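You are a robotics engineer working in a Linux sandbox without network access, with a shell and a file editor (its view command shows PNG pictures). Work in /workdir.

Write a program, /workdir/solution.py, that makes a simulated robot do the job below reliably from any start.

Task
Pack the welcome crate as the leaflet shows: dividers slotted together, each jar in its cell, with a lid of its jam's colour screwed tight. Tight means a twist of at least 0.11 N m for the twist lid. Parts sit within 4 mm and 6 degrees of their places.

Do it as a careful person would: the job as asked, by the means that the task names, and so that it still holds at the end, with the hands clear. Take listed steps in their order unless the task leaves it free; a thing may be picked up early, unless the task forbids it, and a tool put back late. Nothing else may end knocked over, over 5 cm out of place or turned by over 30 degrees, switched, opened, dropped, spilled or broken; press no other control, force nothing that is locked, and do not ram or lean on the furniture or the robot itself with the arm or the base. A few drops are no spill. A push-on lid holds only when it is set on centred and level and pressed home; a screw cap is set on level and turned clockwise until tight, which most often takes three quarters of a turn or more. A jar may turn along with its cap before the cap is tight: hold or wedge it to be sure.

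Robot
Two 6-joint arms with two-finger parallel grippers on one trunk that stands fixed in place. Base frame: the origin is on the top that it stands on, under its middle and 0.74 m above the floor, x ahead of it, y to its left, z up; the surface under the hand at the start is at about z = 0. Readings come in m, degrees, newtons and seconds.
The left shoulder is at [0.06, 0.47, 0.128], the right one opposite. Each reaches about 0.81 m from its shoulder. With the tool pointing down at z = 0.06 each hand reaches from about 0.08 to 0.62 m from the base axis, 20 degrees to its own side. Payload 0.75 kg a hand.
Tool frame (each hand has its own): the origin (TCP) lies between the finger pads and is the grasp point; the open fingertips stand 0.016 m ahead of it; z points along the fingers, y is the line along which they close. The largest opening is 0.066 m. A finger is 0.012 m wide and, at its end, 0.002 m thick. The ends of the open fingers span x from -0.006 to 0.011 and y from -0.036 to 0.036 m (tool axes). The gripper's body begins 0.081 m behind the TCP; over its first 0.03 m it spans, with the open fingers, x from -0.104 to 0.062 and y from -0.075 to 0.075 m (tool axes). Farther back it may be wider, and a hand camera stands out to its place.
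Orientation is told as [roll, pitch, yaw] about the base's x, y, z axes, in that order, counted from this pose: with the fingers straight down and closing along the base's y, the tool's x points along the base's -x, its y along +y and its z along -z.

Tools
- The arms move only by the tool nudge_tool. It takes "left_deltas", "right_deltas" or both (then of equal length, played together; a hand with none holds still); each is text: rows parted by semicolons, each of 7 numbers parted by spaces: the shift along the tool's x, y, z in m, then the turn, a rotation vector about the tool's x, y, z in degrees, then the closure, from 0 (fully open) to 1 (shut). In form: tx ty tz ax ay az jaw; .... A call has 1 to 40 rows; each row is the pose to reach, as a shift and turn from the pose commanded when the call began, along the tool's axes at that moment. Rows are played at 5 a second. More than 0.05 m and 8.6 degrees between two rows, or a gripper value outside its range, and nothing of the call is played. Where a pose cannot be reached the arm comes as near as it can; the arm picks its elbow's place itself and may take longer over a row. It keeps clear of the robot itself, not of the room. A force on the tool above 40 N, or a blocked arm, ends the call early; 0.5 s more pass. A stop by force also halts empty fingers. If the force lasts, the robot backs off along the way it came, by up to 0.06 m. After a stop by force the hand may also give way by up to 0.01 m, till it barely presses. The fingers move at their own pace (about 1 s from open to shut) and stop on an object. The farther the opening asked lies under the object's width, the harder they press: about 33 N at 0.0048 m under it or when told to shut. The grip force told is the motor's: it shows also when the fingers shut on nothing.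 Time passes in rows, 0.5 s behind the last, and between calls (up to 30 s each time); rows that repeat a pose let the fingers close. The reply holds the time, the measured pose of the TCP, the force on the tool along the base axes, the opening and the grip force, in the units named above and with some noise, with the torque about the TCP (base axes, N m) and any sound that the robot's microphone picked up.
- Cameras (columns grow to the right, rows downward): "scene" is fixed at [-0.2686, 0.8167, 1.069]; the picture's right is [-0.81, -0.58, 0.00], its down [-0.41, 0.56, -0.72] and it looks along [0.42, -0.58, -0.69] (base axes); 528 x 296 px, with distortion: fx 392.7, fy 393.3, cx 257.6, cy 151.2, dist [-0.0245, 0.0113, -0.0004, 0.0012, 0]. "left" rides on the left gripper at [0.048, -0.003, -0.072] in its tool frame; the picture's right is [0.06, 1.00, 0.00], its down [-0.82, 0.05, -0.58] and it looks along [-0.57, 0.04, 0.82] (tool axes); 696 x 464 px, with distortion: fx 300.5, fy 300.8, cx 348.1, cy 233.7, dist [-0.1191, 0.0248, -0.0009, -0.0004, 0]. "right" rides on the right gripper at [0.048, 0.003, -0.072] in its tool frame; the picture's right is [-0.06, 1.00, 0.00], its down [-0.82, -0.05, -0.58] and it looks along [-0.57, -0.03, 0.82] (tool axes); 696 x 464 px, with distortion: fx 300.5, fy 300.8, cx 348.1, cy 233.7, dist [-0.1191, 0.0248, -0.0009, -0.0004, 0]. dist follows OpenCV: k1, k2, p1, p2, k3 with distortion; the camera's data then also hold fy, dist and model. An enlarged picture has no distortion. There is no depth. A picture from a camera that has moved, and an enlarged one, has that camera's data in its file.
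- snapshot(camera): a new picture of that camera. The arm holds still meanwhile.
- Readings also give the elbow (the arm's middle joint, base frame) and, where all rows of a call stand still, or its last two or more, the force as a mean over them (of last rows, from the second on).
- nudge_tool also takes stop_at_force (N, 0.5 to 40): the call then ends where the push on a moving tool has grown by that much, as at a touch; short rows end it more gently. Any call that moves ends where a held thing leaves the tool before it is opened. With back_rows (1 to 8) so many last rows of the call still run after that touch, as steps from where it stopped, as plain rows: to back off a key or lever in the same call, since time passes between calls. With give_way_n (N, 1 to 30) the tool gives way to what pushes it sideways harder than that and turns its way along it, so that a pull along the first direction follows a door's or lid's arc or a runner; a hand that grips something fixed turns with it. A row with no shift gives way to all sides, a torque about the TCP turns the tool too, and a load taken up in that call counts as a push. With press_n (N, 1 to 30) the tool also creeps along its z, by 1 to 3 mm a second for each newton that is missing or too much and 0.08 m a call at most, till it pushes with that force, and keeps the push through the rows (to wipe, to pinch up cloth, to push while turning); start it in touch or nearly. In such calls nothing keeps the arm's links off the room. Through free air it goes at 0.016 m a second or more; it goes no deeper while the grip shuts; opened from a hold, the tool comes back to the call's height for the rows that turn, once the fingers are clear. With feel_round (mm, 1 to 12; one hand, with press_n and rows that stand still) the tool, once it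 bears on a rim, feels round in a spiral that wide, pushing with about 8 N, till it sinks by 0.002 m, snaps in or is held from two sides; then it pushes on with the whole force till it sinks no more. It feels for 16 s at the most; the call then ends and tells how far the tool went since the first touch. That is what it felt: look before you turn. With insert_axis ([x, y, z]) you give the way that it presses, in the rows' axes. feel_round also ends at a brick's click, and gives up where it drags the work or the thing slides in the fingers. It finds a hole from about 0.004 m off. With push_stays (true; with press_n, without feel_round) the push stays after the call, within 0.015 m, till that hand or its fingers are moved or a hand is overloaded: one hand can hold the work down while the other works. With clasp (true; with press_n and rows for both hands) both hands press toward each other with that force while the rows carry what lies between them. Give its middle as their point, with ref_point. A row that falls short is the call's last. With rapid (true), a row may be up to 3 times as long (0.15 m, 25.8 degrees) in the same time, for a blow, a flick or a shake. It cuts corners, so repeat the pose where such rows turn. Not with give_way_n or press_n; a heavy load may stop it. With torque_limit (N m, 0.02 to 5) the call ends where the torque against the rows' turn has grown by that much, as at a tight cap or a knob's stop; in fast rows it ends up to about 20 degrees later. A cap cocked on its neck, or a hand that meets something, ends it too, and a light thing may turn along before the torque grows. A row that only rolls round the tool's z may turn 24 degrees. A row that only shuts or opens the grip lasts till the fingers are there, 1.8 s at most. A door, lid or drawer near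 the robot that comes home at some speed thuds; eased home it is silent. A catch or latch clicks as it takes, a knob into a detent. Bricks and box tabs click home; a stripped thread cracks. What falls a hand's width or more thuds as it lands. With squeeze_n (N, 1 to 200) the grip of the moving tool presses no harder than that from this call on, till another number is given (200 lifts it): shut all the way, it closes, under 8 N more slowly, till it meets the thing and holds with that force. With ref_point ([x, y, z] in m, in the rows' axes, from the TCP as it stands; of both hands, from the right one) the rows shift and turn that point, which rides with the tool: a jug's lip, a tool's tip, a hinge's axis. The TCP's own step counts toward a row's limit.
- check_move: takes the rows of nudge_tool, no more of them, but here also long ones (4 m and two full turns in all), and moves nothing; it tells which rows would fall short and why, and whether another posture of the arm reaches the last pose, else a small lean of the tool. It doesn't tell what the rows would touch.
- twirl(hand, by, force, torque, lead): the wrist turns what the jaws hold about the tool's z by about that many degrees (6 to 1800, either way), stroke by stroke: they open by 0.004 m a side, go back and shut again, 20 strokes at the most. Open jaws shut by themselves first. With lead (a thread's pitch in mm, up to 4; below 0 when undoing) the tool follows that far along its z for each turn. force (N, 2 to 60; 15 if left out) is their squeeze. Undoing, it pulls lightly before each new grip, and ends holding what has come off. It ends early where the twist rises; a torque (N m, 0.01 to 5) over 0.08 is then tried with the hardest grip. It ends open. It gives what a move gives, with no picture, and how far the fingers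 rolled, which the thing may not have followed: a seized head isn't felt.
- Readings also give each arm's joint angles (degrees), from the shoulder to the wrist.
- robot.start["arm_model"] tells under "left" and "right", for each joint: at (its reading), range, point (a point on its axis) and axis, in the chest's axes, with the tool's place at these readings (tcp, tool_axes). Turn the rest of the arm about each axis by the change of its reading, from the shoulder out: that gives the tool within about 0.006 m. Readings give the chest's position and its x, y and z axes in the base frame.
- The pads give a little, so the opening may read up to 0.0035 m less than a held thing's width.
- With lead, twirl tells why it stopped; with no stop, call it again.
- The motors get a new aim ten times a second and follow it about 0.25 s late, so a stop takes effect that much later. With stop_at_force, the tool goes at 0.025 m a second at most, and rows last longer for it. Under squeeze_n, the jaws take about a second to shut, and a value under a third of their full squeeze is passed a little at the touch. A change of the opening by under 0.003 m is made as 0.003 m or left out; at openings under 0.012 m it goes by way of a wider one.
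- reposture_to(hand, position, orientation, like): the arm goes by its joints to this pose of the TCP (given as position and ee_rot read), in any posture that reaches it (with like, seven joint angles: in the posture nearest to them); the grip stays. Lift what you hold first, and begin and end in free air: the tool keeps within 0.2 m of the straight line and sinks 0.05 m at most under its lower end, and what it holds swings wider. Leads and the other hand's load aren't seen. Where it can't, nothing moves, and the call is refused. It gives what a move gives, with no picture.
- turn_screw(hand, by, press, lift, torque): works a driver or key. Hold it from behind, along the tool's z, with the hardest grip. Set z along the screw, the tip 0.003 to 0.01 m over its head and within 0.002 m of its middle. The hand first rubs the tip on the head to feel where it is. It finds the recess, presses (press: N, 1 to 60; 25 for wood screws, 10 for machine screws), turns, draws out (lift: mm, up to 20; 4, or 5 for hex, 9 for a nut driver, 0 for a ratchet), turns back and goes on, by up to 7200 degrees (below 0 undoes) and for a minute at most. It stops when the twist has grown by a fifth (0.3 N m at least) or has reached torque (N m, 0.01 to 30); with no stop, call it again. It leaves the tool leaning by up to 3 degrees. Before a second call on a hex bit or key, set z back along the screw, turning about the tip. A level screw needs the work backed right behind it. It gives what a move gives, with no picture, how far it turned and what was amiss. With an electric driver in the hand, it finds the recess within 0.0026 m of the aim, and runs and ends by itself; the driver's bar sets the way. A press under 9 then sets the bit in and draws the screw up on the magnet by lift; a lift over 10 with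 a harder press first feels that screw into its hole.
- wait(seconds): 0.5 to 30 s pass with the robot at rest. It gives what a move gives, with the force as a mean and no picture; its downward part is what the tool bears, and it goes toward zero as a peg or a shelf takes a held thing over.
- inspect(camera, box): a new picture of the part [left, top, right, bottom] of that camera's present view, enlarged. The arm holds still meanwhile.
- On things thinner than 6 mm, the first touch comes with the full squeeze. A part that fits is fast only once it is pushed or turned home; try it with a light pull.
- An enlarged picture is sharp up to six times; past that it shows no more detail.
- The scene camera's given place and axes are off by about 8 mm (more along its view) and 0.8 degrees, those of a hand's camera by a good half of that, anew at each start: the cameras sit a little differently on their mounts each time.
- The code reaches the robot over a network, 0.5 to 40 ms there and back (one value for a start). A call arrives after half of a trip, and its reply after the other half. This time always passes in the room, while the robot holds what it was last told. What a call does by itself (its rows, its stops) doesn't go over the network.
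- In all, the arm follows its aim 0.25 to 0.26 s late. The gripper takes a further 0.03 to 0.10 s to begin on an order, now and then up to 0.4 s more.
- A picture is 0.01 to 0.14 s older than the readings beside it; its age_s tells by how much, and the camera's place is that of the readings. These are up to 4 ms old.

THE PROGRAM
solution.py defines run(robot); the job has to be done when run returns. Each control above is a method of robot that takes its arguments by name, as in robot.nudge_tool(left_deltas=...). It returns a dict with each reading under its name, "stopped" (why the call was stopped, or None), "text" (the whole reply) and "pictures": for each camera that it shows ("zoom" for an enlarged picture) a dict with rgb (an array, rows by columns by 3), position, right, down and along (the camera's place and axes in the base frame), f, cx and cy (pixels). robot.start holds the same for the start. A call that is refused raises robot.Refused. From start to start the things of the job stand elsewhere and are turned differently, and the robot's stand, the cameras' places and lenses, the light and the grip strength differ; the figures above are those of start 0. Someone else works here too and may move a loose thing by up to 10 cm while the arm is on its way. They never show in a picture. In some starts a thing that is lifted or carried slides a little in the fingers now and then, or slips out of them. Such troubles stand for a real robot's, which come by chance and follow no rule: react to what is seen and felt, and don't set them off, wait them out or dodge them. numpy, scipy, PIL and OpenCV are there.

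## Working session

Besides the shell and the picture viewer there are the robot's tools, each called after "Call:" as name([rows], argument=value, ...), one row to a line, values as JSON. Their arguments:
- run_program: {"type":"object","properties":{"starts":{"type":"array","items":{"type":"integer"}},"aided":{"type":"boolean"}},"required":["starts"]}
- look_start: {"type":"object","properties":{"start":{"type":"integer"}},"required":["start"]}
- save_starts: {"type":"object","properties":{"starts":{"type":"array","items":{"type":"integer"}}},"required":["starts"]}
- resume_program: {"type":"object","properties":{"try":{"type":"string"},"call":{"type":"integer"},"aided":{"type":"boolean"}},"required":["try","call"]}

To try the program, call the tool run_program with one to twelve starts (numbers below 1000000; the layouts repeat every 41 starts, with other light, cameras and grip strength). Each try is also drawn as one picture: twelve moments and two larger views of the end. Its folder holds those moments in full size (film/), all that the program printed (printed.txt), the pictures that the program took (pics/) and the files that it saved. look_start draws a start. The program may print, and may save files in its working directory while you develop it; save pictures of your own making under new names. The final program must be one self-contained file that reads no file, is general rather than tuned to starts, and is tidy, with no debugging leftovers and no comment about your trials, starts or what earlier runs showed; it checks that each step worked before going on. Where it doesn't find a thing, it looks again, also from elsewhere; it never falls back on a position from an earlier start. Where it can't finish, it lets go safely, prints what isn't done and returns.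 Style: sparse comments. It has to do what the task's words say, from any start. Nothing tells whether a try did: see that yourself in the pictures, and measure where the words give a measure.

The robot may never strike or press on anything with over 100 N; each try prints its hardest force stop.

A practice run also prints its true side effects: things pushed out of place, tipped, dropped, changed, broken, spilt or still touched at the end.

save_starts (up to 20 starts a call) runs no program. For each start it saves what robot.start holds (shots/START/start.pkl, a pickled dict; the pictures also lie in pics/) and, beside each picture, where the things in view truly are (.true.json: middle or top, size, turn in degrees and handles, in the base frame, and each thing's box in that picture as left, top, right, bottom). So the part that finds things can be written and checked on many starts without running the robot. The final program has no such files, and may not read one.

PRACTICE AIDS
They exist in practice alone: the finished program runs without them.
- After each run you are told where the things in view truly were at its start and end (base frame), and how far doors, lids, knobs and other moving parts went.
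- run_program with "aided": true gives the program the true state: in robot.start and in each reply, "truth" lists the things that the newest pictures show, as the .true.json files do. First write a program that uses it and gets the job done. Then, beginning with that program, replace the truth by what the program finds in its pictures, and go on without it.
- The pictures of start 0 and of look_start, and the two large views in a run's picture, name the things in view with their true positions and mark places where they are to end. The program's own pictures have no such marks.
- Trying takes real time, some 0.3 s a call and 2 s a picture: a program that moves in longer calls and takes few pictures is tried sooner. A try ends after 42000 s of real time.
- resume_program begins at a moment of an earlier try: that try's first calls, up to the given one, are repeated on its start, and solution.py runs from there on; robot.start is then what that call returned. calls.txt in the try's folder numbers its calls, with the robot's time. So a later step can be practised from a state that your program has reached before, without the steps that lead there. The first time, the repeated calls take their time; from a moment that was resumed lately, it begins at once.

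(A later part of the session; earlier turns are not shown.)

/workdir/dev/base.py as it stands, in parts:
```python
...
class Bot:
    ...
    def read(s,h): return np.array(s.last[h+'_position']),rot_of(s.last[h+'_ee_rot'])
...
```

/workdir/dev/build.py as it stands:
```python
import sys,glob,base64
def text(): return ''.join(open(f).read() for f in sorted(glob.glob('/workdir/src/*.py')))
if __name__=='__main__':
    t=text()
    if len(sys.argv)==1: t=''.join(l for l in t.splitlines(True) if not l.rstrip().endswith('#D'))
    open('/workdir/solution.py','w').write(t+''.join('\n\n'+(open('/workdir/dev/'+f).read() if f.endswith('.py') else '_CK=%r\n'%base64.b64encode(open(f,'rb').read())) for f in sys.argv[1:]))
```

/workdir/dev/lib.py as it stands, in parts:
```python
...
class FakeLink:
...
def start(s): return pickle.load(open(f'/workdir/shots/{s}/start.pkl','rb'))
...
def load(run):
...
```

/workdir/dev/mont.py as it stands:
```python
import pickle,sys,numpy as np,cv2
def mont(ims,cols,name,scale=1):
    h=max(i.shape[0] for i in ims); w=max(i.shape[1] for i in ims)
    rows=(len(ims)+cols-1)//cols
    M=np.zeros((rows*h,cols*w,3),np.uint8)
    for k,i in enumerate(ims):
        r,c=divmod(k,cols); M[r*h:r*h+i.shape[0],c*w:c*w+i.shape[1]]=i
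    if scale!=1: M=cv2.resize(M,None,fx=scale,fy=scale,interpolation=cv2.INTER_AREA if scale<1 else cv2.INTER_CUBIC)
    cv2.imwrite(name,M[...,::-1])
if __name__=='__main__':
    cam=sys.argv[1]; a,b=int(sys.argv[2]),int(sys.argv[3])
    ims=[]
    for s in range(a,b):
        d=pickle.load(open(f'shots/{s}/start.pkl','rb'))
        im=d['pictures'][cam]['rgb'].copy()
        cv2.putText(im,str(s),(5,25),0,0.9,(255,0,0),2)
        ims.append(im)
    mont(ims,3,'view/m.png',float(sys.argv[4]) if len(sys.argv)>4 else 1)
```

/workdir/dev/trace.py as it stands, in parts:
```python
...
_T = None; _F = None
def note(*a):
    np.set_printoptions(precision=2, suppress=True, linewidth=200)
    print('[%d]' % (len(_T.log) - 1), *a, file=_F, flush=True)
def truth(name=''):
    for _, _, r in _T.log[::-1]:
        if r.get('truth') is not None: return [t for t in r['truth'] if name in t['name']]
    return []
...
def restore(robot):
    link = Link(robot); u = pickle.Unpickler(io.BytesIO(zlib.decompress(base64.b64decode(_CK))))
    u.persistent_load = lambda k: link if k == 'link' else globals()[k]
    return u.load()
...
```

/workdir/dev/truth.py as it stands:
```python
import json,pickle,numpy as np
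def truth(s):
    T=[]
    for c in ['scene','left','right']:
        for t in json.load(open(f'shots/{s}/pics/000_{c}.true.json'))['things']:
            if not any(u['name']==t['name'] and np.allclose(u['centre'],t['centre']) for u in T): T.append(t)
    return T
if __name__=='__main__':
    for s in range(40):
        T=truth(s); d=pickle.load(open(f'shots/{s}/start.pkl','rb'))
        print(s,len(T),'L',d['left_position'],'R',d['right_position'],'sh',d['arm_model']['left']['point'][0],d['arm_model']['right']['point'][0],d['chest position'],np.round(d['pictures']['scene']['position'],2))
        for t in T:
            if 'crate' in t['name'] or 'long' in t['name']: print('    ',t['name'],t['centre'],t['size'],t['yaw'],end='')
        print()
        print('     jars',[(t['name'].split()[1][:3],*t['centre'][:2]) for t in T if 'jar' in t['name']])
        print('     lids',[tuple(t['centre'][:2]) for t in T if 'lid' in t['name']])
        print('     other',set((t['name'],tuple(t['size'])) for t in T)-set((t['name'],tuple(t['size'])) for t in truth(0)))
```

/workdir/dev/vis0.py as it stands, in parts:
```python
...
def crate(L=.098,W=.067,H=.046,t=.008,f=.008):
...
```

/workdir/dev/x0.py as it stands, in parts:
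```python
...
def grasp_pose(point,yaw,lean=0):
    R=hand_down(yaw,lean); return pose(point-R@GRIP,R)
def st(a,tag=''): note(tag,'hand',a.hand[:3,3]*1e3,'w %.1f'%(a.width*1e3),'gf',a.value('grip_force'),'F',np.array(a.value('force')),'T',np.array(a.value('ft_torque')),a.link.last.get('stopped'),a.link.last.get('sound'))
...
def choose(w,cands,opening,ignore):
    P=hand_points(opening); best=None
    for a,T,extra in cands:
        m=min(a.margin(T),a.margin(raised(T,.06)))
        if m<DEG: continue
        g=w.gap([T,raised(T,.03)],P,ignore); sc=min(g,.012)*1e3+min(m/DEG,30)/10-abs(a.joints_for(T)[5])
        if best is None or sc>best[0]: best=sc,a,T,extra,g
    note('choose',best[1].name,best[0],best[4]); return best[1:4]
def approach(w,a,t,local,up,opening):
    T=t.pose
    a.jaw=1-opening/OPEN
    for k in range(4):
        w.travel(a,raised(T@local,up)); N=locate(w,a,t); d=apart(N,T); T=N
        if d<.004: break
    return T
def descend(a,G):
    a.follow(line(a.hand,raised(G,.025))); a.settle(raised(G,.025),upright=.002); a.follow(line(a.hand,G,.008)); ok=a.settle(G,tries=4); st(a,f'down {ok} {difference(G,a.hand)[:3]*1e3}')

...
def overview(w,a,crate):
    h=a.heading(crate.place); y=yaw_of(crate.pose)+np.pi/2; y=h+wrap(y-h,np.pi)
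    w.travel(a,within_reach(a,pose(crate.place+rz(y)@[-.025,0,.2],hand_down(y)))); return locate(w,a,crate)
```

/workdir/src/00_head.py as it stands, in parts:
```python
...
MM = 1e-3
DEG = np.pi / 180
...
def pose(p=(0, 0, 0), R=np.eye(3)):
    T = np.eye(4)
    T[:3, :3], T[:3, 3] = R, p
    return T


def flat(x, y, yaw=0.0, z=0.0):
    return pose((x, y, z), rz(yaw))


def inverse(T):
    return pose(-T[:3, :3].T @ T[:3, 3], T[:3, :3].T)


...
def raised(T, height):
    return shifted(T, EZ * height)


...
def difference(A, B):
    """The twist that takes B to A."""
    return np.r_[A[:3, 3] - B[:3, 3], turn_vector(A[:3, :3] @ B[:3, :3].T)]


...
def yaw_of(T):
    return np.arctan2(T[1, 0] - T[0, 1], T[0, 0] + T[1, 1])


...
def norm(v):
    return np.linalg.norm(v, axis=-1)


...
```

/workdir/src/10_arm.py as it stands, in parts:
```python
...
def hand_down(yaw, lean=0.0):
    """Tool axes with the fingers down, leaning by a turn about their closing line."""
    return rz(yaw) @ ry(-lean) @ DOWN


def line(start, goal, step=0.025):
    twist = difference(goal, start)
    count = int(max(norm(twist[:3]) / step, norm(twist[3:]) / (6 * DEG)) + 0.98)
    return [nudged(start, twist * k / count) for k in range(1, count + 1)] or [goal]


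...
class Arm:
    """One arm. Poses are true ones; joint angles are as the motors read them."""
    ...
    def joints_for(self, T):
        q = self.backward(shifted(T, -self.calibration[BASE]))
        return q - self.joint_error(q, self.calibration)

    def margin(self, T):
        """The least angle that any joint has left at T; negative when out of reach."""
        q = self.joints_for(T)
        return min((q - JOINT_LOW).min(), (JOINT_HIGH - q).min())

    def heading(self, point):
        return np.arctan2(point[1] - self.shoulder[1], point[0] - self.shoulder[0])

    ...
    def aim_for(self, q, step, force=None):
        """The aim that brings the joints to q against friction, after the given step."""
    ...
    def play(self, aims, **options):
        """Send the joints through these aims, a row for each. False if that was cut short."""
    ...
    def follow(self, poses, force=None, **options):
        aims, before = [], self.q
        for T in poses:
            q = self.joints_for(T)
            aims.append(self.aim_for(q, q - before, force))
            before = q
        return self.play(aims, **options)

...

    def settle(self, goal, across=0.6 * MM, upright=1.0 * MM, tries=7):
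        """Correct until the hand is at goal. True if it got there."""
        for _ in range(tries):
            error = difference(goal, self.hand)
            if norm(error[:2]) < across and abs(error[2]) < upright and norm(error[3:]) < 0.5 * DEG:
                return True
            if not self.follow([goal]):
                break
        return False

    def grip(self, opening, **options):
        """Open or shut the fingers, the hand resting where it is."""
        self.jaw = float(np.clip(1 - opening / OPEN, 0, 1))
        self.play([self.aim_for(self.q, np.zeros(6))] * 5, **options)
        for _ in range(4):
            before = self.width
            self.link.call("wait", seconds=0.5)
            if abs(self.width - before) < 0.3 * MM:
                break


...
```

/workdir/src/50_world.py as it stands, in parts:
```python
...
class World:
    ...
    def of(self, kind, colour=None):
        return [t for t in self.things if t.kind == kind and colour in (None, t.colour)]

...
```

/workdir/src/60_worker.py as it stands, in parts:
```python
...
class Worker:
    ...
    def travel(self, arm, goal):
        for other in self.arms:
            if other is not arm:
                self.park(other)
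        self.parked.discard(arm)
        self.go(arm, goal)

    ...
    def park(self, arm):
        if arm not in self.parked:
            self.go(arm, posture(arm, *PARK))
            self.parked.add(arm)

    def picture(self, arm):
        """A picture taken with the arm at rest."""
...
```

```bash
cd /workdir; cat $(ls -d runs/* | tail -1)/notes.txt | grep -v 'choose\|locate\|down\|gripped\|lifted\|in hand' | cut -c1-200
```

```text
[28] on roll -162.0 lag 0.08 [304.2 -14.7  90.6] Fz 5.8 Tz 0.0 jar(306,-12,39) y-17 t0 lid(306,-12,74) y-75 t0 rel -58  
[29] press roll -162.0 lag 0.27 [303.8 -15.1  88.7] Fz 10.6 Tz 0.05 jar(306,-12,39) y-17 t0 lid(306,-12,72) y-76 t0 rel -59  
[30] run roll -101.8 lag 0.09 [302.4 -13.9  88.2] Fz 8.4 Tz 0.03 jar(305,-13,39) y-20 t0 lid(305,-13,72) y-136 t0 rel -116  
[31] run roll -41.9 lag 0.23 [303.5 -14.   87.4] Fz 10.2 Tz 0.01 jar(304,-15,39) y-20 t0 lid(304,-15,71) y164 t0 rel -176  
[32] run roll 18.0 lag 0.27 [305.3 -15.   86.5] Fz 12.2 Tz 0.04 jar(304,-15,39) y-21 t0 lid(304,-15,70) y104 t0 rel 125  
[33] run roll 77.8 lag 0.55 [305.8 -15.8  86.1] Fz 13.7 Tz 0.07 jar(304,-14,39) y-22 t0 lid(304,-14,70) y44 t1 rel 66  
[34] tight roll 86.0 lag 0.34 [305.3 -16.7  83.3] Fz 24.3 Tz 0.06 jar(304,-15,39) y-22 t0 lid(304,-15,69) y35 t0 rel 57  
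[35] tight roll 93.6 lag 0.74 [305.3 -16.9  81.8] Fz 28.7 Tz 0.13 jar(304,-15,39) y-22 t0 lid(304,-14,69) y28 t0 rel 50  
[36] tight roll 101.5 lag 0.86 [305.1 -16.8  81.7] Fz 25.1 Tz 0.19 jar(304,-14,39) y-23 t0 lid(304,-14,69) y20 t0 rel 43  
[37] tight roll 109.3 lag 0.97 [304.6 -17.1  81.3] Fz 24.4 Tz 0.23 jar(303,-14,39) y-24 t0 lid(303,-14,69) y12 t0 rel 36  
[38] tight roll 117.3 lag 0.98 [303.7 -16.7  81.4] Fz 25.1 Tz 0.19 jar(303,-14,39) y-27 t0 lid(303,-14,69) y4 t0 rel 31  
[39] tight roll 124.9 lag 1.46 [303.1 -16.7  81.3] Fz 23.7 Tz 0.32 jar(302,-14,39) y-35 t0 lid(302,-14,69) y-3 t0 rel 32  
[40] tight roll 133.1 lag 1.22 [302.7 -16.5  79. ] Fz 27.9 Tz 0.29 jar(302,-13,39) y-42 t0 lid(302,-13,69) y-10 t0 rel 32  
[41] tight roll 140.9 lag 1.38 [302.6 -16.9  79. ] Fz 23.8 Tz 0.3 jar(302,-14,39) y-49 t0 lid(302,-14,69) y-18 t0 rel 31  
[42] tight roll 149.2 lag 1.10 [302.2 -16.8  79. ] Fz 23.6 Tz 0.23 jar(302,-13,39) y-58 t0 lid(302,-13,69) y-26 t0 rel 32  
[43] tight roll 156.8 lag 1.56 [301.7 -16.3  78.8] Fz 24.7 Tz 0.25 jar(302,-13,39) y-65 t0 lid(302,-13,69) y-34 t0 rel 31  
[46] off roll 157.1 lag -0.01 [301.2 -16.4 103.8] Fz -8.7 Tz 0.01 jar(302,-13,39) y-65 t0 lid(302,-13,69) y-34 t0 rel 31  
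[51] top roll -59.7 lag -0.06 [303.6 -14.2  93.7] Fz 5.9 Tz 0.0 jar(302,-13,39) y-65 t0 lid(302,-13,69) y-34 t0 rel 31  
[52] press 12 roll -59.7 lag 0.19 [303.6 -14.6  91.6] Fz 30.8 Tz -0.01 jar(302,-13,39) y-65 t0 lid(302,-13,69) y-34 t0 rel 31  
[53]   turn roll -57.9 lag 1.34 [303.6 -14.6  91.7] Fz 28.5 Tz 0.31 jar(302,-13,39) y-67 t0 lid(302,-13,69) y-36 t0 rel 31  
[54]   turn roll -54.9 lag 1.41 [303.6 -14.6  91.7] Fz 27.7 Tz 0.28 jar(303,-13,39) y-70 t0 lid(303,-13,69) y-39 t0 rel 31  
[55]   turn roll -51.9 lag 1.35 [303.6 -14.6  91.7] Fz 25.4 Tz 0.29 jar(303,-13,39) y-73 t0 lid(303,-13,69) y-42 t0 rel 31  
[56]   turn roll -48.8 lag 1.26 [303.6 -14.6  91.7] Fz 25.8 Tz 0.32 jar(303,-13,39) y-76 t0 lid(303,-13,69) y-45 t0 rel 31  
[57]   turn roll -45.7 lag 1.12 [303.5 -14.6  91.7] Fz 25.7 Tz 0.33 jar(302,-13,39) y-79 t0 lid(302,-13,69) y-48 t0 rel 31  
[58] press 20 roll -45.2 lag 0.72 [303.6 -14.8  91.6] Fz 36.3 Tz 0.13 jar(303,-13,39) y-80 t0 lid(302,-13,69) y-48 t0 rel 32  
[59]   turn roll -43.6 lag -0.02 [303.5 -14.5  91.9] Fz 8.1 Tz -0.05 jar(303,-13,39) y-81 t0 lid(302,-13,69) y-50 t0 rel 31 stopped in row 2 (right hand): the force 
[60]   turn roll -39.8 lag 1.30 [303.6 -14.8  91.6] Fz 38.2 Tz 0.33 jar(302,-13,39) y-85 t0 lid(302,-13,69) y-53 t0 rel 32  
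[61]   turn roll -37.0 lag 1.51 [303.5 -14.9  91.6] Fz 35.5 Tz 0.4 jar(302,-13,39) y-88 t0 lid(302,-13,69) y-56 t0 rel 32  
[62]   turn roll -34.2 lag 1.72 [303.5 -15.   91.6] Fz 35.7 Tz 0.38 jar(302,-13,39) y-90 t0 lid(302,-13,69) y-59 t0 rel 31  
[63]   turn roll -30.9 lag 1.41 [303.6 -15.2  91.5] Fz 36.5 Tz 0.36 jar(303,-13,39) y-94 t0 lid(302,-13,69) y-62 t0 rel 32  
[64] press 28 roll -30.6 lag -0.02 [303.5 -14.9  91.8] Fz 8.8 Tz 0.01 jar(303,-13,39) y-94 t0 lid(303,-13,69) y-63 t0 rel 31 stopped in row 2 (right hand): the force 
[65]   turn roll -28.6 lag -0.02 [303.6 -15.2  91.8] Fz 8.2 Tz -0.05 jar(303,-13,39) y-96 t0 lid(303,-13,69) y-65 t0 rel 31 stopped in row 3 (right hand): the force 
[66]   turn roll -26.2 lag -0.03 [303.6 -15.5  91.8] Fz 8.9 Tz -0.05 jar(303,-13,39) y-99 t0 lid(303,-13,69) y-67 t0 rel 32 stopped in row 3 (right hand): the force 
[67]   turn roll -23.1 lag -0.02 [303.7 -15.7  91.9] Fz 8.9 Tz -0.08 jar(303,-13,39) y-102 t0 lid(303,-13,69) y-70 t0 rel 32 stopped in row 3 (right hand): the force 
[68]   turn roll -19.7 lag -0.03 [303.5 -16.   91.9] Fz 6.1 Tz -0.07 jar(303,-14,39) y-105 t0 lid(303,-14,69) y-73 t0 rel 32 stopped in row 3 (right hand): the force 
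[69]   turn roll -17.1 lag -0.02 [303.5 -15.8  91.9] Fz 6.4 Tz -0.05 jar(303,-14,39) y-108 t0 lid(303,-13,69) y-76 t0 rel 32 stopped in row 3 (right hand): the force 
[71] off roll -14.7 lag -0.07 [305.7 -10.4 115.9] Fz -6.7 Tz 0.02 jar(303,-14,39) y-108 t0 lid(303,-14,69) y-76 t0 rel 32  
[74] [(0.0, 0.0, 25.0, 0, 0), (30.0, -1.0, 25.0, -90, 1), (-31.0, -0.0, 25.0, 88, 0)] [(-4.0, -30.0, 39.0, -12, 0), (-1.0, 30.0, 39.0, 66, 0), (62.0, 31.0, 39.0, -84, 0)]
[111] on roll -162.1 lag 0.28 [250.6  56.2  88.2] Fz 11.9 Tz 0.04 jar(250,58,39) y180 t0  
[112] press roll -162.1 lag 0.53 [250.7  56.1  88.2] Fz 19.7 Tz -0.01 jar(250,58,39) y180 t0  
[113] run roll -102.2 lag 0.63 [251.9  55.7  87.9] Fz 19.7 Tz 0.08 jar(250,58,39) y179 t0  
[114] run roll -42.2 lag 0.65 [254.7  56.9  88.1] Fz 19.3 Tz 0.12 jar(249,55,39) y176 t0  
[115] run roll 17.6 lag 0.83 [260.8  54.5  88.5] Fz 10.2 Tz 0.13 jar(248,55,39) y175 t0  
[116] run roll 77.5 lag 0.94 [261.9  51.7  88.6] Fz 20.4 Tz 0.13 jar(248,56,39) y175 t1  
[117] tight roll 85.7 lag 0.73 [261.6  51.3  88.5] Fz 16.2 Tz 0.14 jar(248,57,39) y175 t1  
[118] tight roll 93.6 lag 0.85 [261.4  51.2  88.6] Fz 13.4 Tz 0.07 jar(248,57,39) y175 t1  
[119] tight roll 101.6 lag 0.83 [261.   51.4  88.4] Fz 16.7 Tz 0.12 jar(248,57,39) y175 t1  
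[120] tight roll 109.7 lag 0.70 [260.5  51.9  88.4] Fz 15.6 Tz 0.1 jar(248,57,39) y175 t1  
[121] tight roll 117.8 lag 0.61 [260.   52.1  88.3] Fz 14.1 Tz 0.03 jar(248,57,39) y175 t0  
[122] tight roll 126.0 lag 0.48 [260.   52.6  88.3] Fz 13.3 Tz 0.1 jar(248,57,39) y175 t0  
[123] tight roll 133.8 lag 0.64 [260.   52.9  88.2] Fz 19.5 Tz 0.08 jar(248,57,39) y175 t0  
[124] tight roll 141.9 lag 0.51 [260.   53.1  88.2] Fz 9.3 Tz 0.04 jar(248,57,39) y175 t0  
[125] tight roll 149.8 lag 0.59 [259.9  53.3  88. ] Fz 19.9 Tz 0.11 jar(248,58,39) y175 t0  
[126] tight roll 157.8 lag 0.59 [260.   53.4  88.1] Fz 9.7 Tz 0.08 jar(248,58,39) y175 t0  
[129] off roll 157.8 lag -0.02 [261.3  56.2 113.5] Fz -2.5 Tz 0.0 jar(248,58,39) y175 t0  
[140] top roll -59.9 lag 0.18 [249.6  56.8  88. ] Fz -2.1 Tz -0.01 jar(248,58,39) y175 t0  
[141] press 12 roll -59.9 lag 0.44 [250.1  56.4  88.1] Fz 23.5 Tz 0.02 jar(248,58,39) y175 t0  
[142]   turn roll -57.4 lag 0.93 [250.8  55.9  88. ] Fz 19.8 Tz 0.14 jar(248,57,39) y175 t0  
[143]   turn roll -54.5 lag 0.97 [250.7  54.7  87.5] Fz 13.4 Tz 0.09 jar(248,57,39) y174 t1  
[144]   turn roll -51.3 lag 0.82 [251.5  54.1  87.5] Fz 17.8 Tz 0.14 jar(248,57,39) y174 t0  
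[145]   turn roll -48.8 lag 1.28 [252.   53.7  87.5] Fz 24.4 Tz 0.19 jar(248,57,39) y173 t0  
[146]   turn roll -45.8 lag 1.27 [252.7  53.3  87.6] Fz 23.0 Tz 0.25 jar(248,58,39) y173 t0  
[147] press 20 roll -45.2 lag -0.02 [252.6  53.2  87.7] Fz 8.5 Tz 0.0 jar(248,58,39) y172 t0 stopped in row 2 (right hand): the force 
[148]   turn roll -43.2 lag -0.03 [252.4  52.6  89.4] Fz -5.5 Tz -0.01 jar(248,58,39) y172 t0 stopped in row 3 (right hand): the force 
[149]   turn roll -40.7 lag -0.02 [252.9  51.6  87.8] Fz 5.3 Tz -0.06 jar(248,58,39) y171 t0 stopped in row 3 (right hand): the force 
[150]   turn roll -36.7 lag 1.19 [253.5  50.7  87.8] Fz 33.6 Tz 0.3 jar(248,58,39) y171 t0  
[151]   turn roll -34.0 lag 1.54 [253.7  49.9  87.7] Fz 33.1 Tz 0.38 jar(248,58,39) y171 t0  
[152]   turn roll -33.3 lag -0.02 [253.2  49.7  87.8] Fz -3.9 Tz -0.08 jar(248,58,39) y171 t0 stopped in row 2 (right hand): the force 
[153] press 28 roll -32.5 lag -0.03 [253.3  49.5  87.8] Fz 8.3 Tz -0.02 jar(248,58,39) y171 t0 stopped in row 3 (right hand): the force 
[154]   turn roll -29.0 lag -0.02 [254.1  49.5  87.9] Fz 6.5 Tz -0.05 jar(248,58,39) y171 t0 stopped in row 3 (right hand): the force 
[155]   turn roll -26.6 lag -0.03 [253.9  48.2  87.9] Fz 5.7 Tz -0.06 jar(248,58,39) y171 t0 stopped in row 3 (right hand): the force 
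[156]   turn roll -26.4 lag -0.03 [254.3  49.8  87.9] Fz 2.4 Tz 0.03 jar(248,58,39) y171 t0 stopped in row 2 (right hand): the force 
[157]   turn roll -22.4 lag -0.02 [255.2  50.7  87.9] Fz 6.2 Tz -0.02 jar(248,58,39) y171 t0 stopped in row 3 (right hand): the force 
[158]   turn roll -18.4 lag -0.03 [255.8  51.1  87.9] Fz 3.1 Tz -0.12 jar(248,58,39) y171 t0 stopped in row 3 (right hand): the force 
[160] off roll -15.7 lag 0.43 [249.1  55.6 109.4] Fz -5.6 Tz -0.01 jar(248,59,39) y171 t0  
[164] [(0.0, 0.0, 25.0, 0, 0), (31.0, 0.0, 25.0, -89, 0), (-31.0, 1.0, 25.0, 88, 0)] [(-3.0, -28.0, 39.0, -12, 0), (-0.0, 31.0, 39.0, 67, 0), (63.0, 33.0, 39.0, 87, 0)]
```

```bash
cd /workdir
grep 'choose\|locate\|down\|gripped\|lifted\|in hand\|lost' runs/018_start17/notes.txt | cut -c1-200; python - <<'E'
import pickle
L=pickle.load(open('runs/018_start17/log.pkl','rb'))
last=None
for i,(n,a,r) in enumerate(L[74:106],74):
    T=[t['centre'] for t in r.get('truth') or [] if 'lid' in t['name'] and abs(t['centre'][1]+.13)<.04]
    print(i,n,r.get('clock'),r.get('right_position'),r.get('right_grip_width'),T)
E
```

```text
[0] choose right 14.87081645457332 0.12916024985048588
[4] locate lid 0.00 1.00 1.00 [-0.48 -0.15 -1.77] [-0.01  0.    0.  ] doubt [0.12 0.08 3.98]
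[13] down False [-1.88  0.21 -2.44] hand [ 359.82 -510.78   23.94] w 62.0 gf 0.1 F [-10.3   0.9   0.8] T [ 0.03 -0.25 -0.02] None None
[17] gripped hand [ 359.82 -510.8    23.94] w 47.2 gf 33.2 F [ 5.6 -1.5  0.1] T [ 0.13  0.09 -0.06] None None
[20] lifted hand [ 359.46 -510.97   84.62] w 47.2 gf 32.5 F [ 1.2 -0.7 -9.5] T [-0.03 -0.35 -0.02] None None
[20] in hand 1.0 0.75 [-0.86 -0.3   1.82] [-0.21  0.51  0.  ] [0.14 0.07 0.28 1.05 0.94 4.97]
[74] locate crate 0.00 0.96 0.88 [1.2  1.87 0.58] [0.09 0.07 0.23] doubt [0.06 0.08 0.04]
[74] choose right 14.975483828043245 0.01512343335978098
[78] locate lid 0.00 1.00 1.00 [ 0.26  0.89 -1.38] [-0.02 -0.    0.  ] doubt [0.09 0.09 3.98]
[91] down False [-0.37 -0.31  2.18] hand [ 410.05 -140.51   19.32] w 61.6 gf 0.1 F [13.7 13.8 -4.2] T [-0.2   0.25  0.  ] None None
[95] gripped hand [ 410.45 -139.93   20.63] w 0.0 gf 23.0 F [-7.6 -9.4 -2.4] T [ 0.29 -0.23  0.  ] None None
[98] lifted hand [ 411.53 -138.93   79.  ] w 0.0 gf 23.1 F [ 2.3  1.3 -8.2] T [ 0.27 -0.31 -0.01] None None
[98] in hand 0.0 0.5 [0. 0. 0.] [0. 0. 0.] [4.   4.   4.   4.97 4.97 4.97]
[164] locate crate 0.00 0.96 0.88 [1.33 0.33 0.51] [0.   0.08 0.19] doubt [0.06 0.08 0.04]
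74 snapshot None None None [[0.411, -0.139, 0.006]]
75 nudge_tool 437.2 [0.4114, -0.1337, 0.078] 0.0659 [[0.411, -0.139, 0.006]]
76 wait 438.2 [0.4113, -0.1333, 0.0765] 0.0659 [[0.411, -0.139, 0.006]]
77 wait 439.2 [0.4113, -0.1333, 0.0765] 0.0659 [[0.411, -0.139, 0.006]]
78 snapshot None None None [[0.411, -0.139, 0.006]]
79 nudge_tool 440.2 [0.4105, -0.1347, 0.0428] 0.0616 [[0.459, -0.124, 0.006]]
80 nudge_tool 440.9 [0.411, -0.1351, 0.0423] 0.0616 [[0.459, -0.124, 0.006]]
81 nudge_tool 441.6 [0.411, -0.1355, 0.0425] 0.0616 [[0.459, -0.124, 0.006]]
82 nudge_tool 442.3 [0.411, -0.1355, 0.0425] 0.0616 [[0.459, -0.124, 0.006]]
83 nudge_tool 443.0 [0.411, -0.1355, 0.0425] 0.0616 [[0.459, -0.124, 0.006]]
84 nudge_tool 443.8 [0.411, -0.1355, 0.0425] 0.0616 [[0.459, -0.124, 0.006]]
85 nudge_tool 444.5 [0.411, -0.1355, 0.0425] 0.0616 [[0.459, -0.124, 0.006]]
86 nudge_tool 445.2 [0.411, -0.1355, 0.0425] 0.0616 [[0.459, -0.124, 0.006]]
87 nudge_tool 446.3 [0.4111, -0.1356, 0.0182] 0.0616 [[0.459, -0.124, 0.006]]
88 nudge_tool 447.0 [0.4108, -0.1362, 0.0169] 0.0616 [[0.459, -0.124, 0.006]]
89 nudge_tool 447.7 [0.4106, -0.1362, 0.0176] 0.0616 [[0.459, -0.124, 0.006]]
90 nudge_tool 448.4 [0.4106, -0.1362, 0.0176] 0.0616 [[0.459, -0.124, 0.006]]
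91 nudge_tool 449.1 [0.4106, -0.1362, 0.0176] 0.0616 [[0.459, -0.124, 0.006]]
92 wait 450.1 [0.4106, -0.1362, 0.0176] 0.0616 [[0.459, -0.124, 0.006]]
93 snapshot None None None [[0.459, -0.124, 0.006]]
94 nudge_tool 451.7 [0.411, -0.1356, 0.0189] 0.0 [[0.459, -0.124, 0.006]]
95 wait 452.7 [0.411, -0.1356, 0.0189] 0.0 [[0.459, -0.124, 0.006]]
96 nudge_tool 454.4 [0.4124, -0.1345, 0.0766] 0.0 [[0.459, -0.124, 0.006]]
97 wait 455.4 [0.4123, -0.1346, 0.0769] 0.0 [[0.459, -0.124, 0.006]]
98 snapshot None None None [[0.459, -0.124, 0.006]]
99 nudge_tool 463.9 [0.194, 0.0843, 0.1297] 0.0 [[0.459, -0.124, 0.006]]
100 wait 464.9 [0.1941, 0.0847, 0.1293] 0.0 [[0.459, -0.124, 0.006]]
101 wait 465.9 [0.1941, 0.0847, 0.1293] 0.0 [[0.459, -0.124, 0.006]]
102 snapshot None None None [[0.459, -0.124, 0.006]]
103 nudge_tool 467.1 [0.2498, 0.0622, 0.0945] 0.0 [[0.459, -0.124, 0.006]]
104 nudge_tool 467.8 [0.2499, 0.0621, 0.0943] 0.0 [[0.459, -0.124, 0.006]]
105 nudge_tool 468.5 [0.2499, 0.0621, 0.0943] 0.0 [[0.459, -0.124, 0.006]]
```

```bash
cd /workdir
python - <<'E'
s=open('src/10_arm.py').read()
old=s[s.index("    def settle("):s.index("    def grip(")]
new='''    def settle(self, goal, across=0.6 * MM, upright=1.0 * MM, tries=6):
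        """Correct until the hand is at goal; a joint that stays short gets more lead."""
        target, lead, before = self.joints_for(goal), np.zeros(6), np.zeros(6)
        for _ in range(tries):
            error, step = difference(goal, self.hand), target - self.q
            if norm(error[:2]) < across and abs(error[2]) < upright and norm(error[3:]) < 0.5 * DEG:
                break
            lead, before = np.where(step * before > 0, np.clip(lead + step, -DEG, DEG), 0), step
            if not self.play([self.aim_for(target, step) + lead] * 2):
                break
        return difference(goal, self.hand)[:3]

'''
open('src/10_arm.py','w').write(s.replace(old,new))
E
cat > dev/e13.py <<'E'
def run(robot):
    w=restore(robot); a=w.arms[0]; crate=w.world.of('crate')[0]
    a,T,L=choose(w,[(a,crate.pose@grasp_pose(np.array([0,s*.063,.028]),y),grasp_pose(np.array([0,s*.063,.028]),y)) for s in(1,-1) for y in(0,np.pi)],.03,[crate])
    K=approach(w,a,crate,L,.08,.03); descend(a,K@L); a.grip(0); st(a,'grip'); L=inverse(K)@a.hand
    N=flat(.30,.085,yaw_of(K)+40*DEG); a.follow([T@L for T in line(K,N,.008)]); e=a.settle(N@L); st(a,f'dragged {e*1e3}'); w.picture(a); note(truth('crate'),yaw_of(N)/DEG)
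    a.grip(.03); a.follow(line(a.hand,raised(a.hand,.06))); crate.sightings=[]; crate.pose=N; overview(w,a,crate)
    rng=np.random.default_rng(0)
    for a,c in((w.arms[0],(.3,.3)),(w.arms[1],(.3,-.02)),(w.arms[1],(.25,-.4))):
        o=[]
        for k in range(6):
            G=pose([c[0]+rng.uniform(-.02,.02),c[1]+rng.uniform(-.02,.02),.12],hand_down(a.heading(c)+rng.uniform(-1,1)))
            w.travel(a,raised(G,.03)); a.follow(line(a.hand,G)); e0=difference(G,a.hand)[:3]; n=len(_T.log); e=a.settle(G); o.append(f'{np.round(e0*1e3,1)}>{len(_T.log)-n}>{np.round(e*1e3,1)}')
        note(*o)
    w.park(a)
E
python dev/build.py x0.py x1.py e13.py trace.py runs/013_start17/ck143.ck
```

```text
(no output)
```

Call:
resume_program(try="013_start17", call=143, aided=true)

```text
start 17: the program ran to its end; ended at 346 s after 80 calls; force stops 0; side effects: none; picture: runs/019_start17/film.png
truly, at the start (base frame, m): welcome crate middle [0.274, -0.009, 0.023], turned 84.0 degrees; long divider middle [0.467, -0.348, 0.027], turned -51.0 degrees; short divider middle [0.436, -0.373, 0.027], turned -51.0 degrees; short divider middle [0.405, -0.398, 0.027], turned -51.0 degrees; small damson jam jar middle [0.115, -0.035, 0.033], turned 171.0 degrees; small damson jam jar middle [0.127, 0.047, 0.033], turned 165.0 degrees; small gooseberry jam jar middle [0.45, 0.195, 0.033], turned 19.0 degrees; small gooseberry jam jar middle [0.429, 0.316, 0.033], turned -154.0 degrees; small marmalade jar middle [0.313, 0.321, 0.033], turned -87.0 degrees; small marmalade jar middle [0.174, 0.305, 0.033], turned -174.0 degrees; twist lid middle [0.329, -0.255, 0.006], turned -160.0 degrees; twist lid middle [0.686, -0.328, 0.006], turned 63.0 degrees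; twist lid middle [0.124, -0.346, 0.006], turned -5.0 degrees; twist lid middle [0.361, -0.509, 0.006], turned 61.0 degrees; twist lid middle [0.411, -0.139, 0.006], turned 76.0 degrees; twist lid middle [0.422, -0.21, 0.006], turned -84.0 degrees
truly, at the end (base frame, m): welcome crate middle [0.297, 0.083, 0.023], turned 123.0 degrees; long divider middle [0.297, 0.083, 0.025], turned 123.0 degrees; short divider middle [0.28, 0.109, 0.025], turned 34.0 degrees; short divider middle [0.314, 0.056, 0.025], turned 33.0 degrees; small damson jam jar middle [0.115, -0.035, 0.033], turned 171.0 degrees; small damson jam jar middle [0.127, 0.047, 0.033], turned 165.0 degrees; small gooseberry jam jar middle [0.45, 0.195, 0.033], turned 19.0 degrees; small gooseberry jam jar middle [0.429, 0.316, 0.033], turned -154.0 degrees; small marmalade jar middle [0.313, 0.321, 0.033], turned -87.0 degrees; small marmalade jar middle [0.174, 0.305, 0.033], turned -174.0 degrees; twist lid middle [0.329, -0.255, 0.006], turned -160.0 degrees; twist lid middle [0.686, -0.328, 0.006], turned 63.0 degrees; twist lid middle [0.124, -0.346, 0.006], turned -5.0 degrees; twist lid middle [0.361, -0.509, 0.006], turned 61.0 degrees; twist lid middle [0.411, -0.139, 0.006], turned 76.0 degrees; twist lid middle [0.422, -0.21, 0.006], turned -84.0 degrees
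```

```bash
cd /workdir; cat $(ls -d runs/* | tail -1)/notes.txt | cut -c1-330
```

```text
[0] choose left 14.534056737170218 0.027469367479926104
[5] locate crate 0.00 1.00 0.48 [-2.92 -2.6   0.58] [-0.   -0.05 -0.15] doubt [0.07 0.33 0.07]
[9] down [0. 0. 0.] [0.38 0.04 0.78] hand [213.56  -1.8   39.22] w 30.0 gf 0.1 F [ 3.2 -8.8 -1.7] T [0.1  0.13 0.01] None None
[11] grip hand [213.16  -1.81  39.24] w 7.4 gf 33.0 F [-3.8 12.3  0.6] T [-0.58 -0.08  0.  ] None None
[13] dragged [-0.22  0.35 -0.27] hand [248.35  47.51  39.51] w 7.4 gf 33.1 F [  5.2 -12.8   0.1] T [ 0.05 -0.09 -0.09] None None
[15] [{'name': 'welcome crate', 'centre': [0.297, 0.083, 0.023], 'size': [0.196, 0.134, 0.046], 'yaw': 123.0, 'tilt': 0, 'foot_top_z': [0.0, 0.046]}] 123.69044929225873
[21] locate crate 0.00 1.00 0.77 [ 1.15  1.35 -0.67] [-0.04  0.07  0.56] doubt [0.07 0.07 0.04]
[40] [-0.3 -0.  -1.1]>1>[-0.4  0.3 -0.5] [-0.3  0.6 -2.2]>2>[-0.3  0.   0.2] [-1.  -0.1 -1.7]>1>[-0.1  0.2  0.2] [ 0.4 -0.2 -1.4]>1>[ 0.2 -0.1  0.2] [ 0.5 -0.4 -1.6]>1>[ 0.  -0.4 -0.5] [-0.1 -0.  -1.4]>1>[ 0.1 -0.1 -0.3]
[54] [-0.2 -0.1  0.9]>0>[-0.2 -0.1  0.9] [-0.3  0.4  0.4]>0>[-0.3  0.4  0.4] [-0.1  0.2 -2.1]>1>[-0.1  0.5  0.3] [0.4 0.1 0.4]>0>[0.4 0.1 0.4] [-0.1  0.2  0.1]>0>[-0.1  0.2  0.1] [ 0.5 -0.3 -0.9]>0>[ 0.5 -0.3 -0.9]
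[79] [-0.   0.  -2.7]>3>[-0.  -0.2 -0.5] [ 0.3 -0.3 -1.7]>2>[0.  0.2 0. ] [ 0.5  0.6 -1.8]>2>[-0.  -0.5 -0.7] [-0.1 -0.5 -2.5]>2>[-0.3  0.4 -0. ] [ 0.1 -0.1 -2.1]>1>[ 0.3  0.5 -0.8] [ 0.7  0.2 -2.6]>3>[ 0.4 -0.4 -0.2]
```

```bash
cd /workdir
cat > dev/p1.py <<'E'
from lib import *
os.chdir('/workdir')
from truth import truth
link=FakeLink(start(0)); a=Arm(link,'right')
for lean in(0,10,20,30,40):
    o=[]
    for z in(.02,.04,.075,.09,.11,.135,.15,.175,.2):
        r=[r for r in np.arange(.1,.8,.002) if a.margin(pose(a.shoulder*[1,1,0]+[r,0,z],hand_down(0,lean*DEG)))>1*DEG]; o.append('%.3f:%.3f-%.3f'%(z,r[0],r[-1]))
    print(lean,*o)
for s in range(40):
    T=truth(s); d=start(s); link=FakeLink(d); A=[Arm(link,n) for n in('left','right')]
    R=lambda p:[norm(np.array(p[:2])-a.shoulder[:2]) for a in A]
    div=[t['centre'] for t in T if 'divider' in t['name']]; c=[t for t in T if 'crate' in t['name']][0]
    f=lambda v:'%d/%d'%(v[0]*1e3,v[1]*1e3)
    print(s,'div',*[f(R(p)) for p in div],'crate',f(R(c['centre'])),'jar>.55',*[f(R(t['centre'])) for t in T if 'jar' in t['name'] and min(R(t['centre']))>.54],'lid',*[f(R(t['centre'])) for t in T if 'lid' in t['name'] and min(R(t['centre']))>.56],'near',*['%s%d'%(t['name'][-3],min(*R(t['centre']),norm(t['centre'][:2]))*1e3) for t in T if min(*R(t['centre']),norm(t['centre'][:2]))<.16],len(T))
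E
cd dev; python p1.py
```

```text
0 0.020:0.100-0.594 0.040:0.100-0.590 0.075:0.100-0.582 0.090:0.100-0.578 0.110:0.100-0.572 0.135:0.100-0.564 0.150:0.100-0.558 0.175:0.100-0.548 0.200:0.100-0.536
10 0.020:0.100-0.628 0.040:0.100-0.626 0.075:0.100-0.618 0.090:0.100-0.614 0.110:0.100-0.608 0.135:0.100-0.600 0.150:0.100-0.594 0.175:0.100-0.584 0.200:0.100-0.572
20 0.020:0.140-0.664 0.040:0.106-0.660 0.075:0.100-0.654 0.090:0.100-0.650 0.110:0.100-0.644 0.135:0.100-0.636 0.150:0.100-0.632 0.175:0.100-0.622 0.200:0.100-0.610
30 0.020:0.186-0.696 0.040:0.166-0.694 0.075:0.100-0.688 0.090:0.100-0.686 0.110:0.100-0.680 0.135:0.100-0.672 0.150:0.100-0.668 0.175:0.100-0.658 0.200:0.100-0.648
40 0.020:0.576-0.724 0.040:0.552-0.724 0.075:0.166-0.720 0.090:0.130-0.718 0.110:0.130-0.714 0.135:0.130-0.708 0.150:0.130-0.702 0.175:0.130-0.694 0.200:0.130-0.686
0 div 911/434 877/408 845/385 crate 574/491 jar>.55 lid near l153 l114 16
1 div 841/467 821/433 801/399 crate 555/538 jar>.55 lid near l131 l131 16
2 div 1065/458 1044/419 1024/379 crate 603/542 jar>.55 lid near j111 16
3 div 1078/462 1049/423 1021/385 crate 696/514 jar>.55 557/673 lid near j143 l140 16
4 div 923/426 911/387 901/347 crate 578/547 jar>.55 lid near j127 j147 16
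5 div 916/449 893/412 872/378 crate 544/596 jar>.55 lid near l128 16
6 div 905/474 890/435 876/397 crate 444/583 jar>.55 lid near j107 16
7 div 905/453 884/416 865/380 crate 618/455 jar>.55 lid 673/577 near 16
8 div 853/379 822/356 790/338 crate 549/493 jar>.55 552/639 lid 939/645 near l122 16
9 div 840/513 806/490 772/471 crate 491/592 jar>.55 lid near j154 j159 l92 16
10 div 727/498 703/471 680/447 crate 280/674 jar>.55 lid 591/676 near j152 l128 16
11 div 945/414 945/375 948/337 crate 653/344 jar>.55 683/565 lid near l135 16
12 div 1003/541 1001/503 1000/466 crate 746/495 jar>.55 lid near l140 l150 16
13 div 935/441 937/403 941/364 937/403 crate 703/406 jar>.55 lid 606/661 near l132 16
14 div 814/412 808/374 803/335 crate 552/496 jar>.55 563/641 lid 952/573 near j112 16
15 div 868/470 859/430 852/391 crate 516/594 jar>.55 611/652 lid 754/568 near l148 16
16 div 822/448 809/411 798/375 crate 536/543 jar>.55 lid 601/695 near l152 l144 16
17 div 913/424 923/388 934/352 crate 524/508 jar>.55 lid 1014/641 near j120 j135 l139 16
18 div 979/512 953/475 928/439 crate 625/458 jar>.55 587/672 lid near 16
19 div 927/368 895/341 862/317 crate 566/600 jar>.55 lid 909/619 near l109 l156 16
20 div 877/562 844/534 812/506 crate 533/650 jar>.55 lid near j159 16
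21 div 885/500 883/460 882/420 crate 533/445 jar>.55 lid near l153 l156 16
22 div 857/513 842/474 828/436 crate 463/508 jar>.55 lid near l159 16
23 div 1047/469 1017/432 987/396 crate 606/510 jar>.55 lid near l142 16
24 div 773/612 753/576 734/542 crate 308/659 jar>.55 lid 590/640 near 16
25 div 862/508 835/476 808/447 crate 499/579 jar>.55 lid near 16
26 div 850/489 833/452 820/415 crate 491/575 jar>.55 lid 865/575 627/587 near j133 16
27 div 878/452 856/417 834/384 crate 594/546 jar>.55 lid near l139 16
28 div 999/405 967/373 934/342 crate 612/369 jar>.55 547/848 571/580 lid near l154 16
29 div 692/536 681/501 671/467 crate 415/661 jar>.55 lid 782/606 near j145 16
30 div 876/587 869/547 864/507 crate 593/504 jar>.55 lid near 16
31 div 895/407 876/372 857/336 crate 606/487 jar>.55 550/719 609/644 lid near l145 16
32 div 822/534 822/494 824/454 crate 305/734 jar>.55 lid near j143 l133 16
33 div 785/526 766/491 748/458 crate 472/578 jar>.55 lid near l115 16
34 div 819/570 798/534 779/499 crate 542/547 jar>.55 lid near l159 l134 16
35 div 828/516 811/480 795/444 crate 570/537 jar>.55 lid near l136 l138 16
36 div 851/471 821/444 792/418 crate 531/564 jar>.55 lid 847/729 near j154 16
37 div 917/406 922/368 929/330 crate 654/553 jar>.55 544/880 lid near j144 l154 l115 16
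38 div 599/558 578/534 559/513 crate 361/648 jar>.55 lid 739/618 near j156 l117 16
39 div 867/509 865/469 865/429 crate 587/485 jar>.55 638/584 lid near l133 l157 16
```

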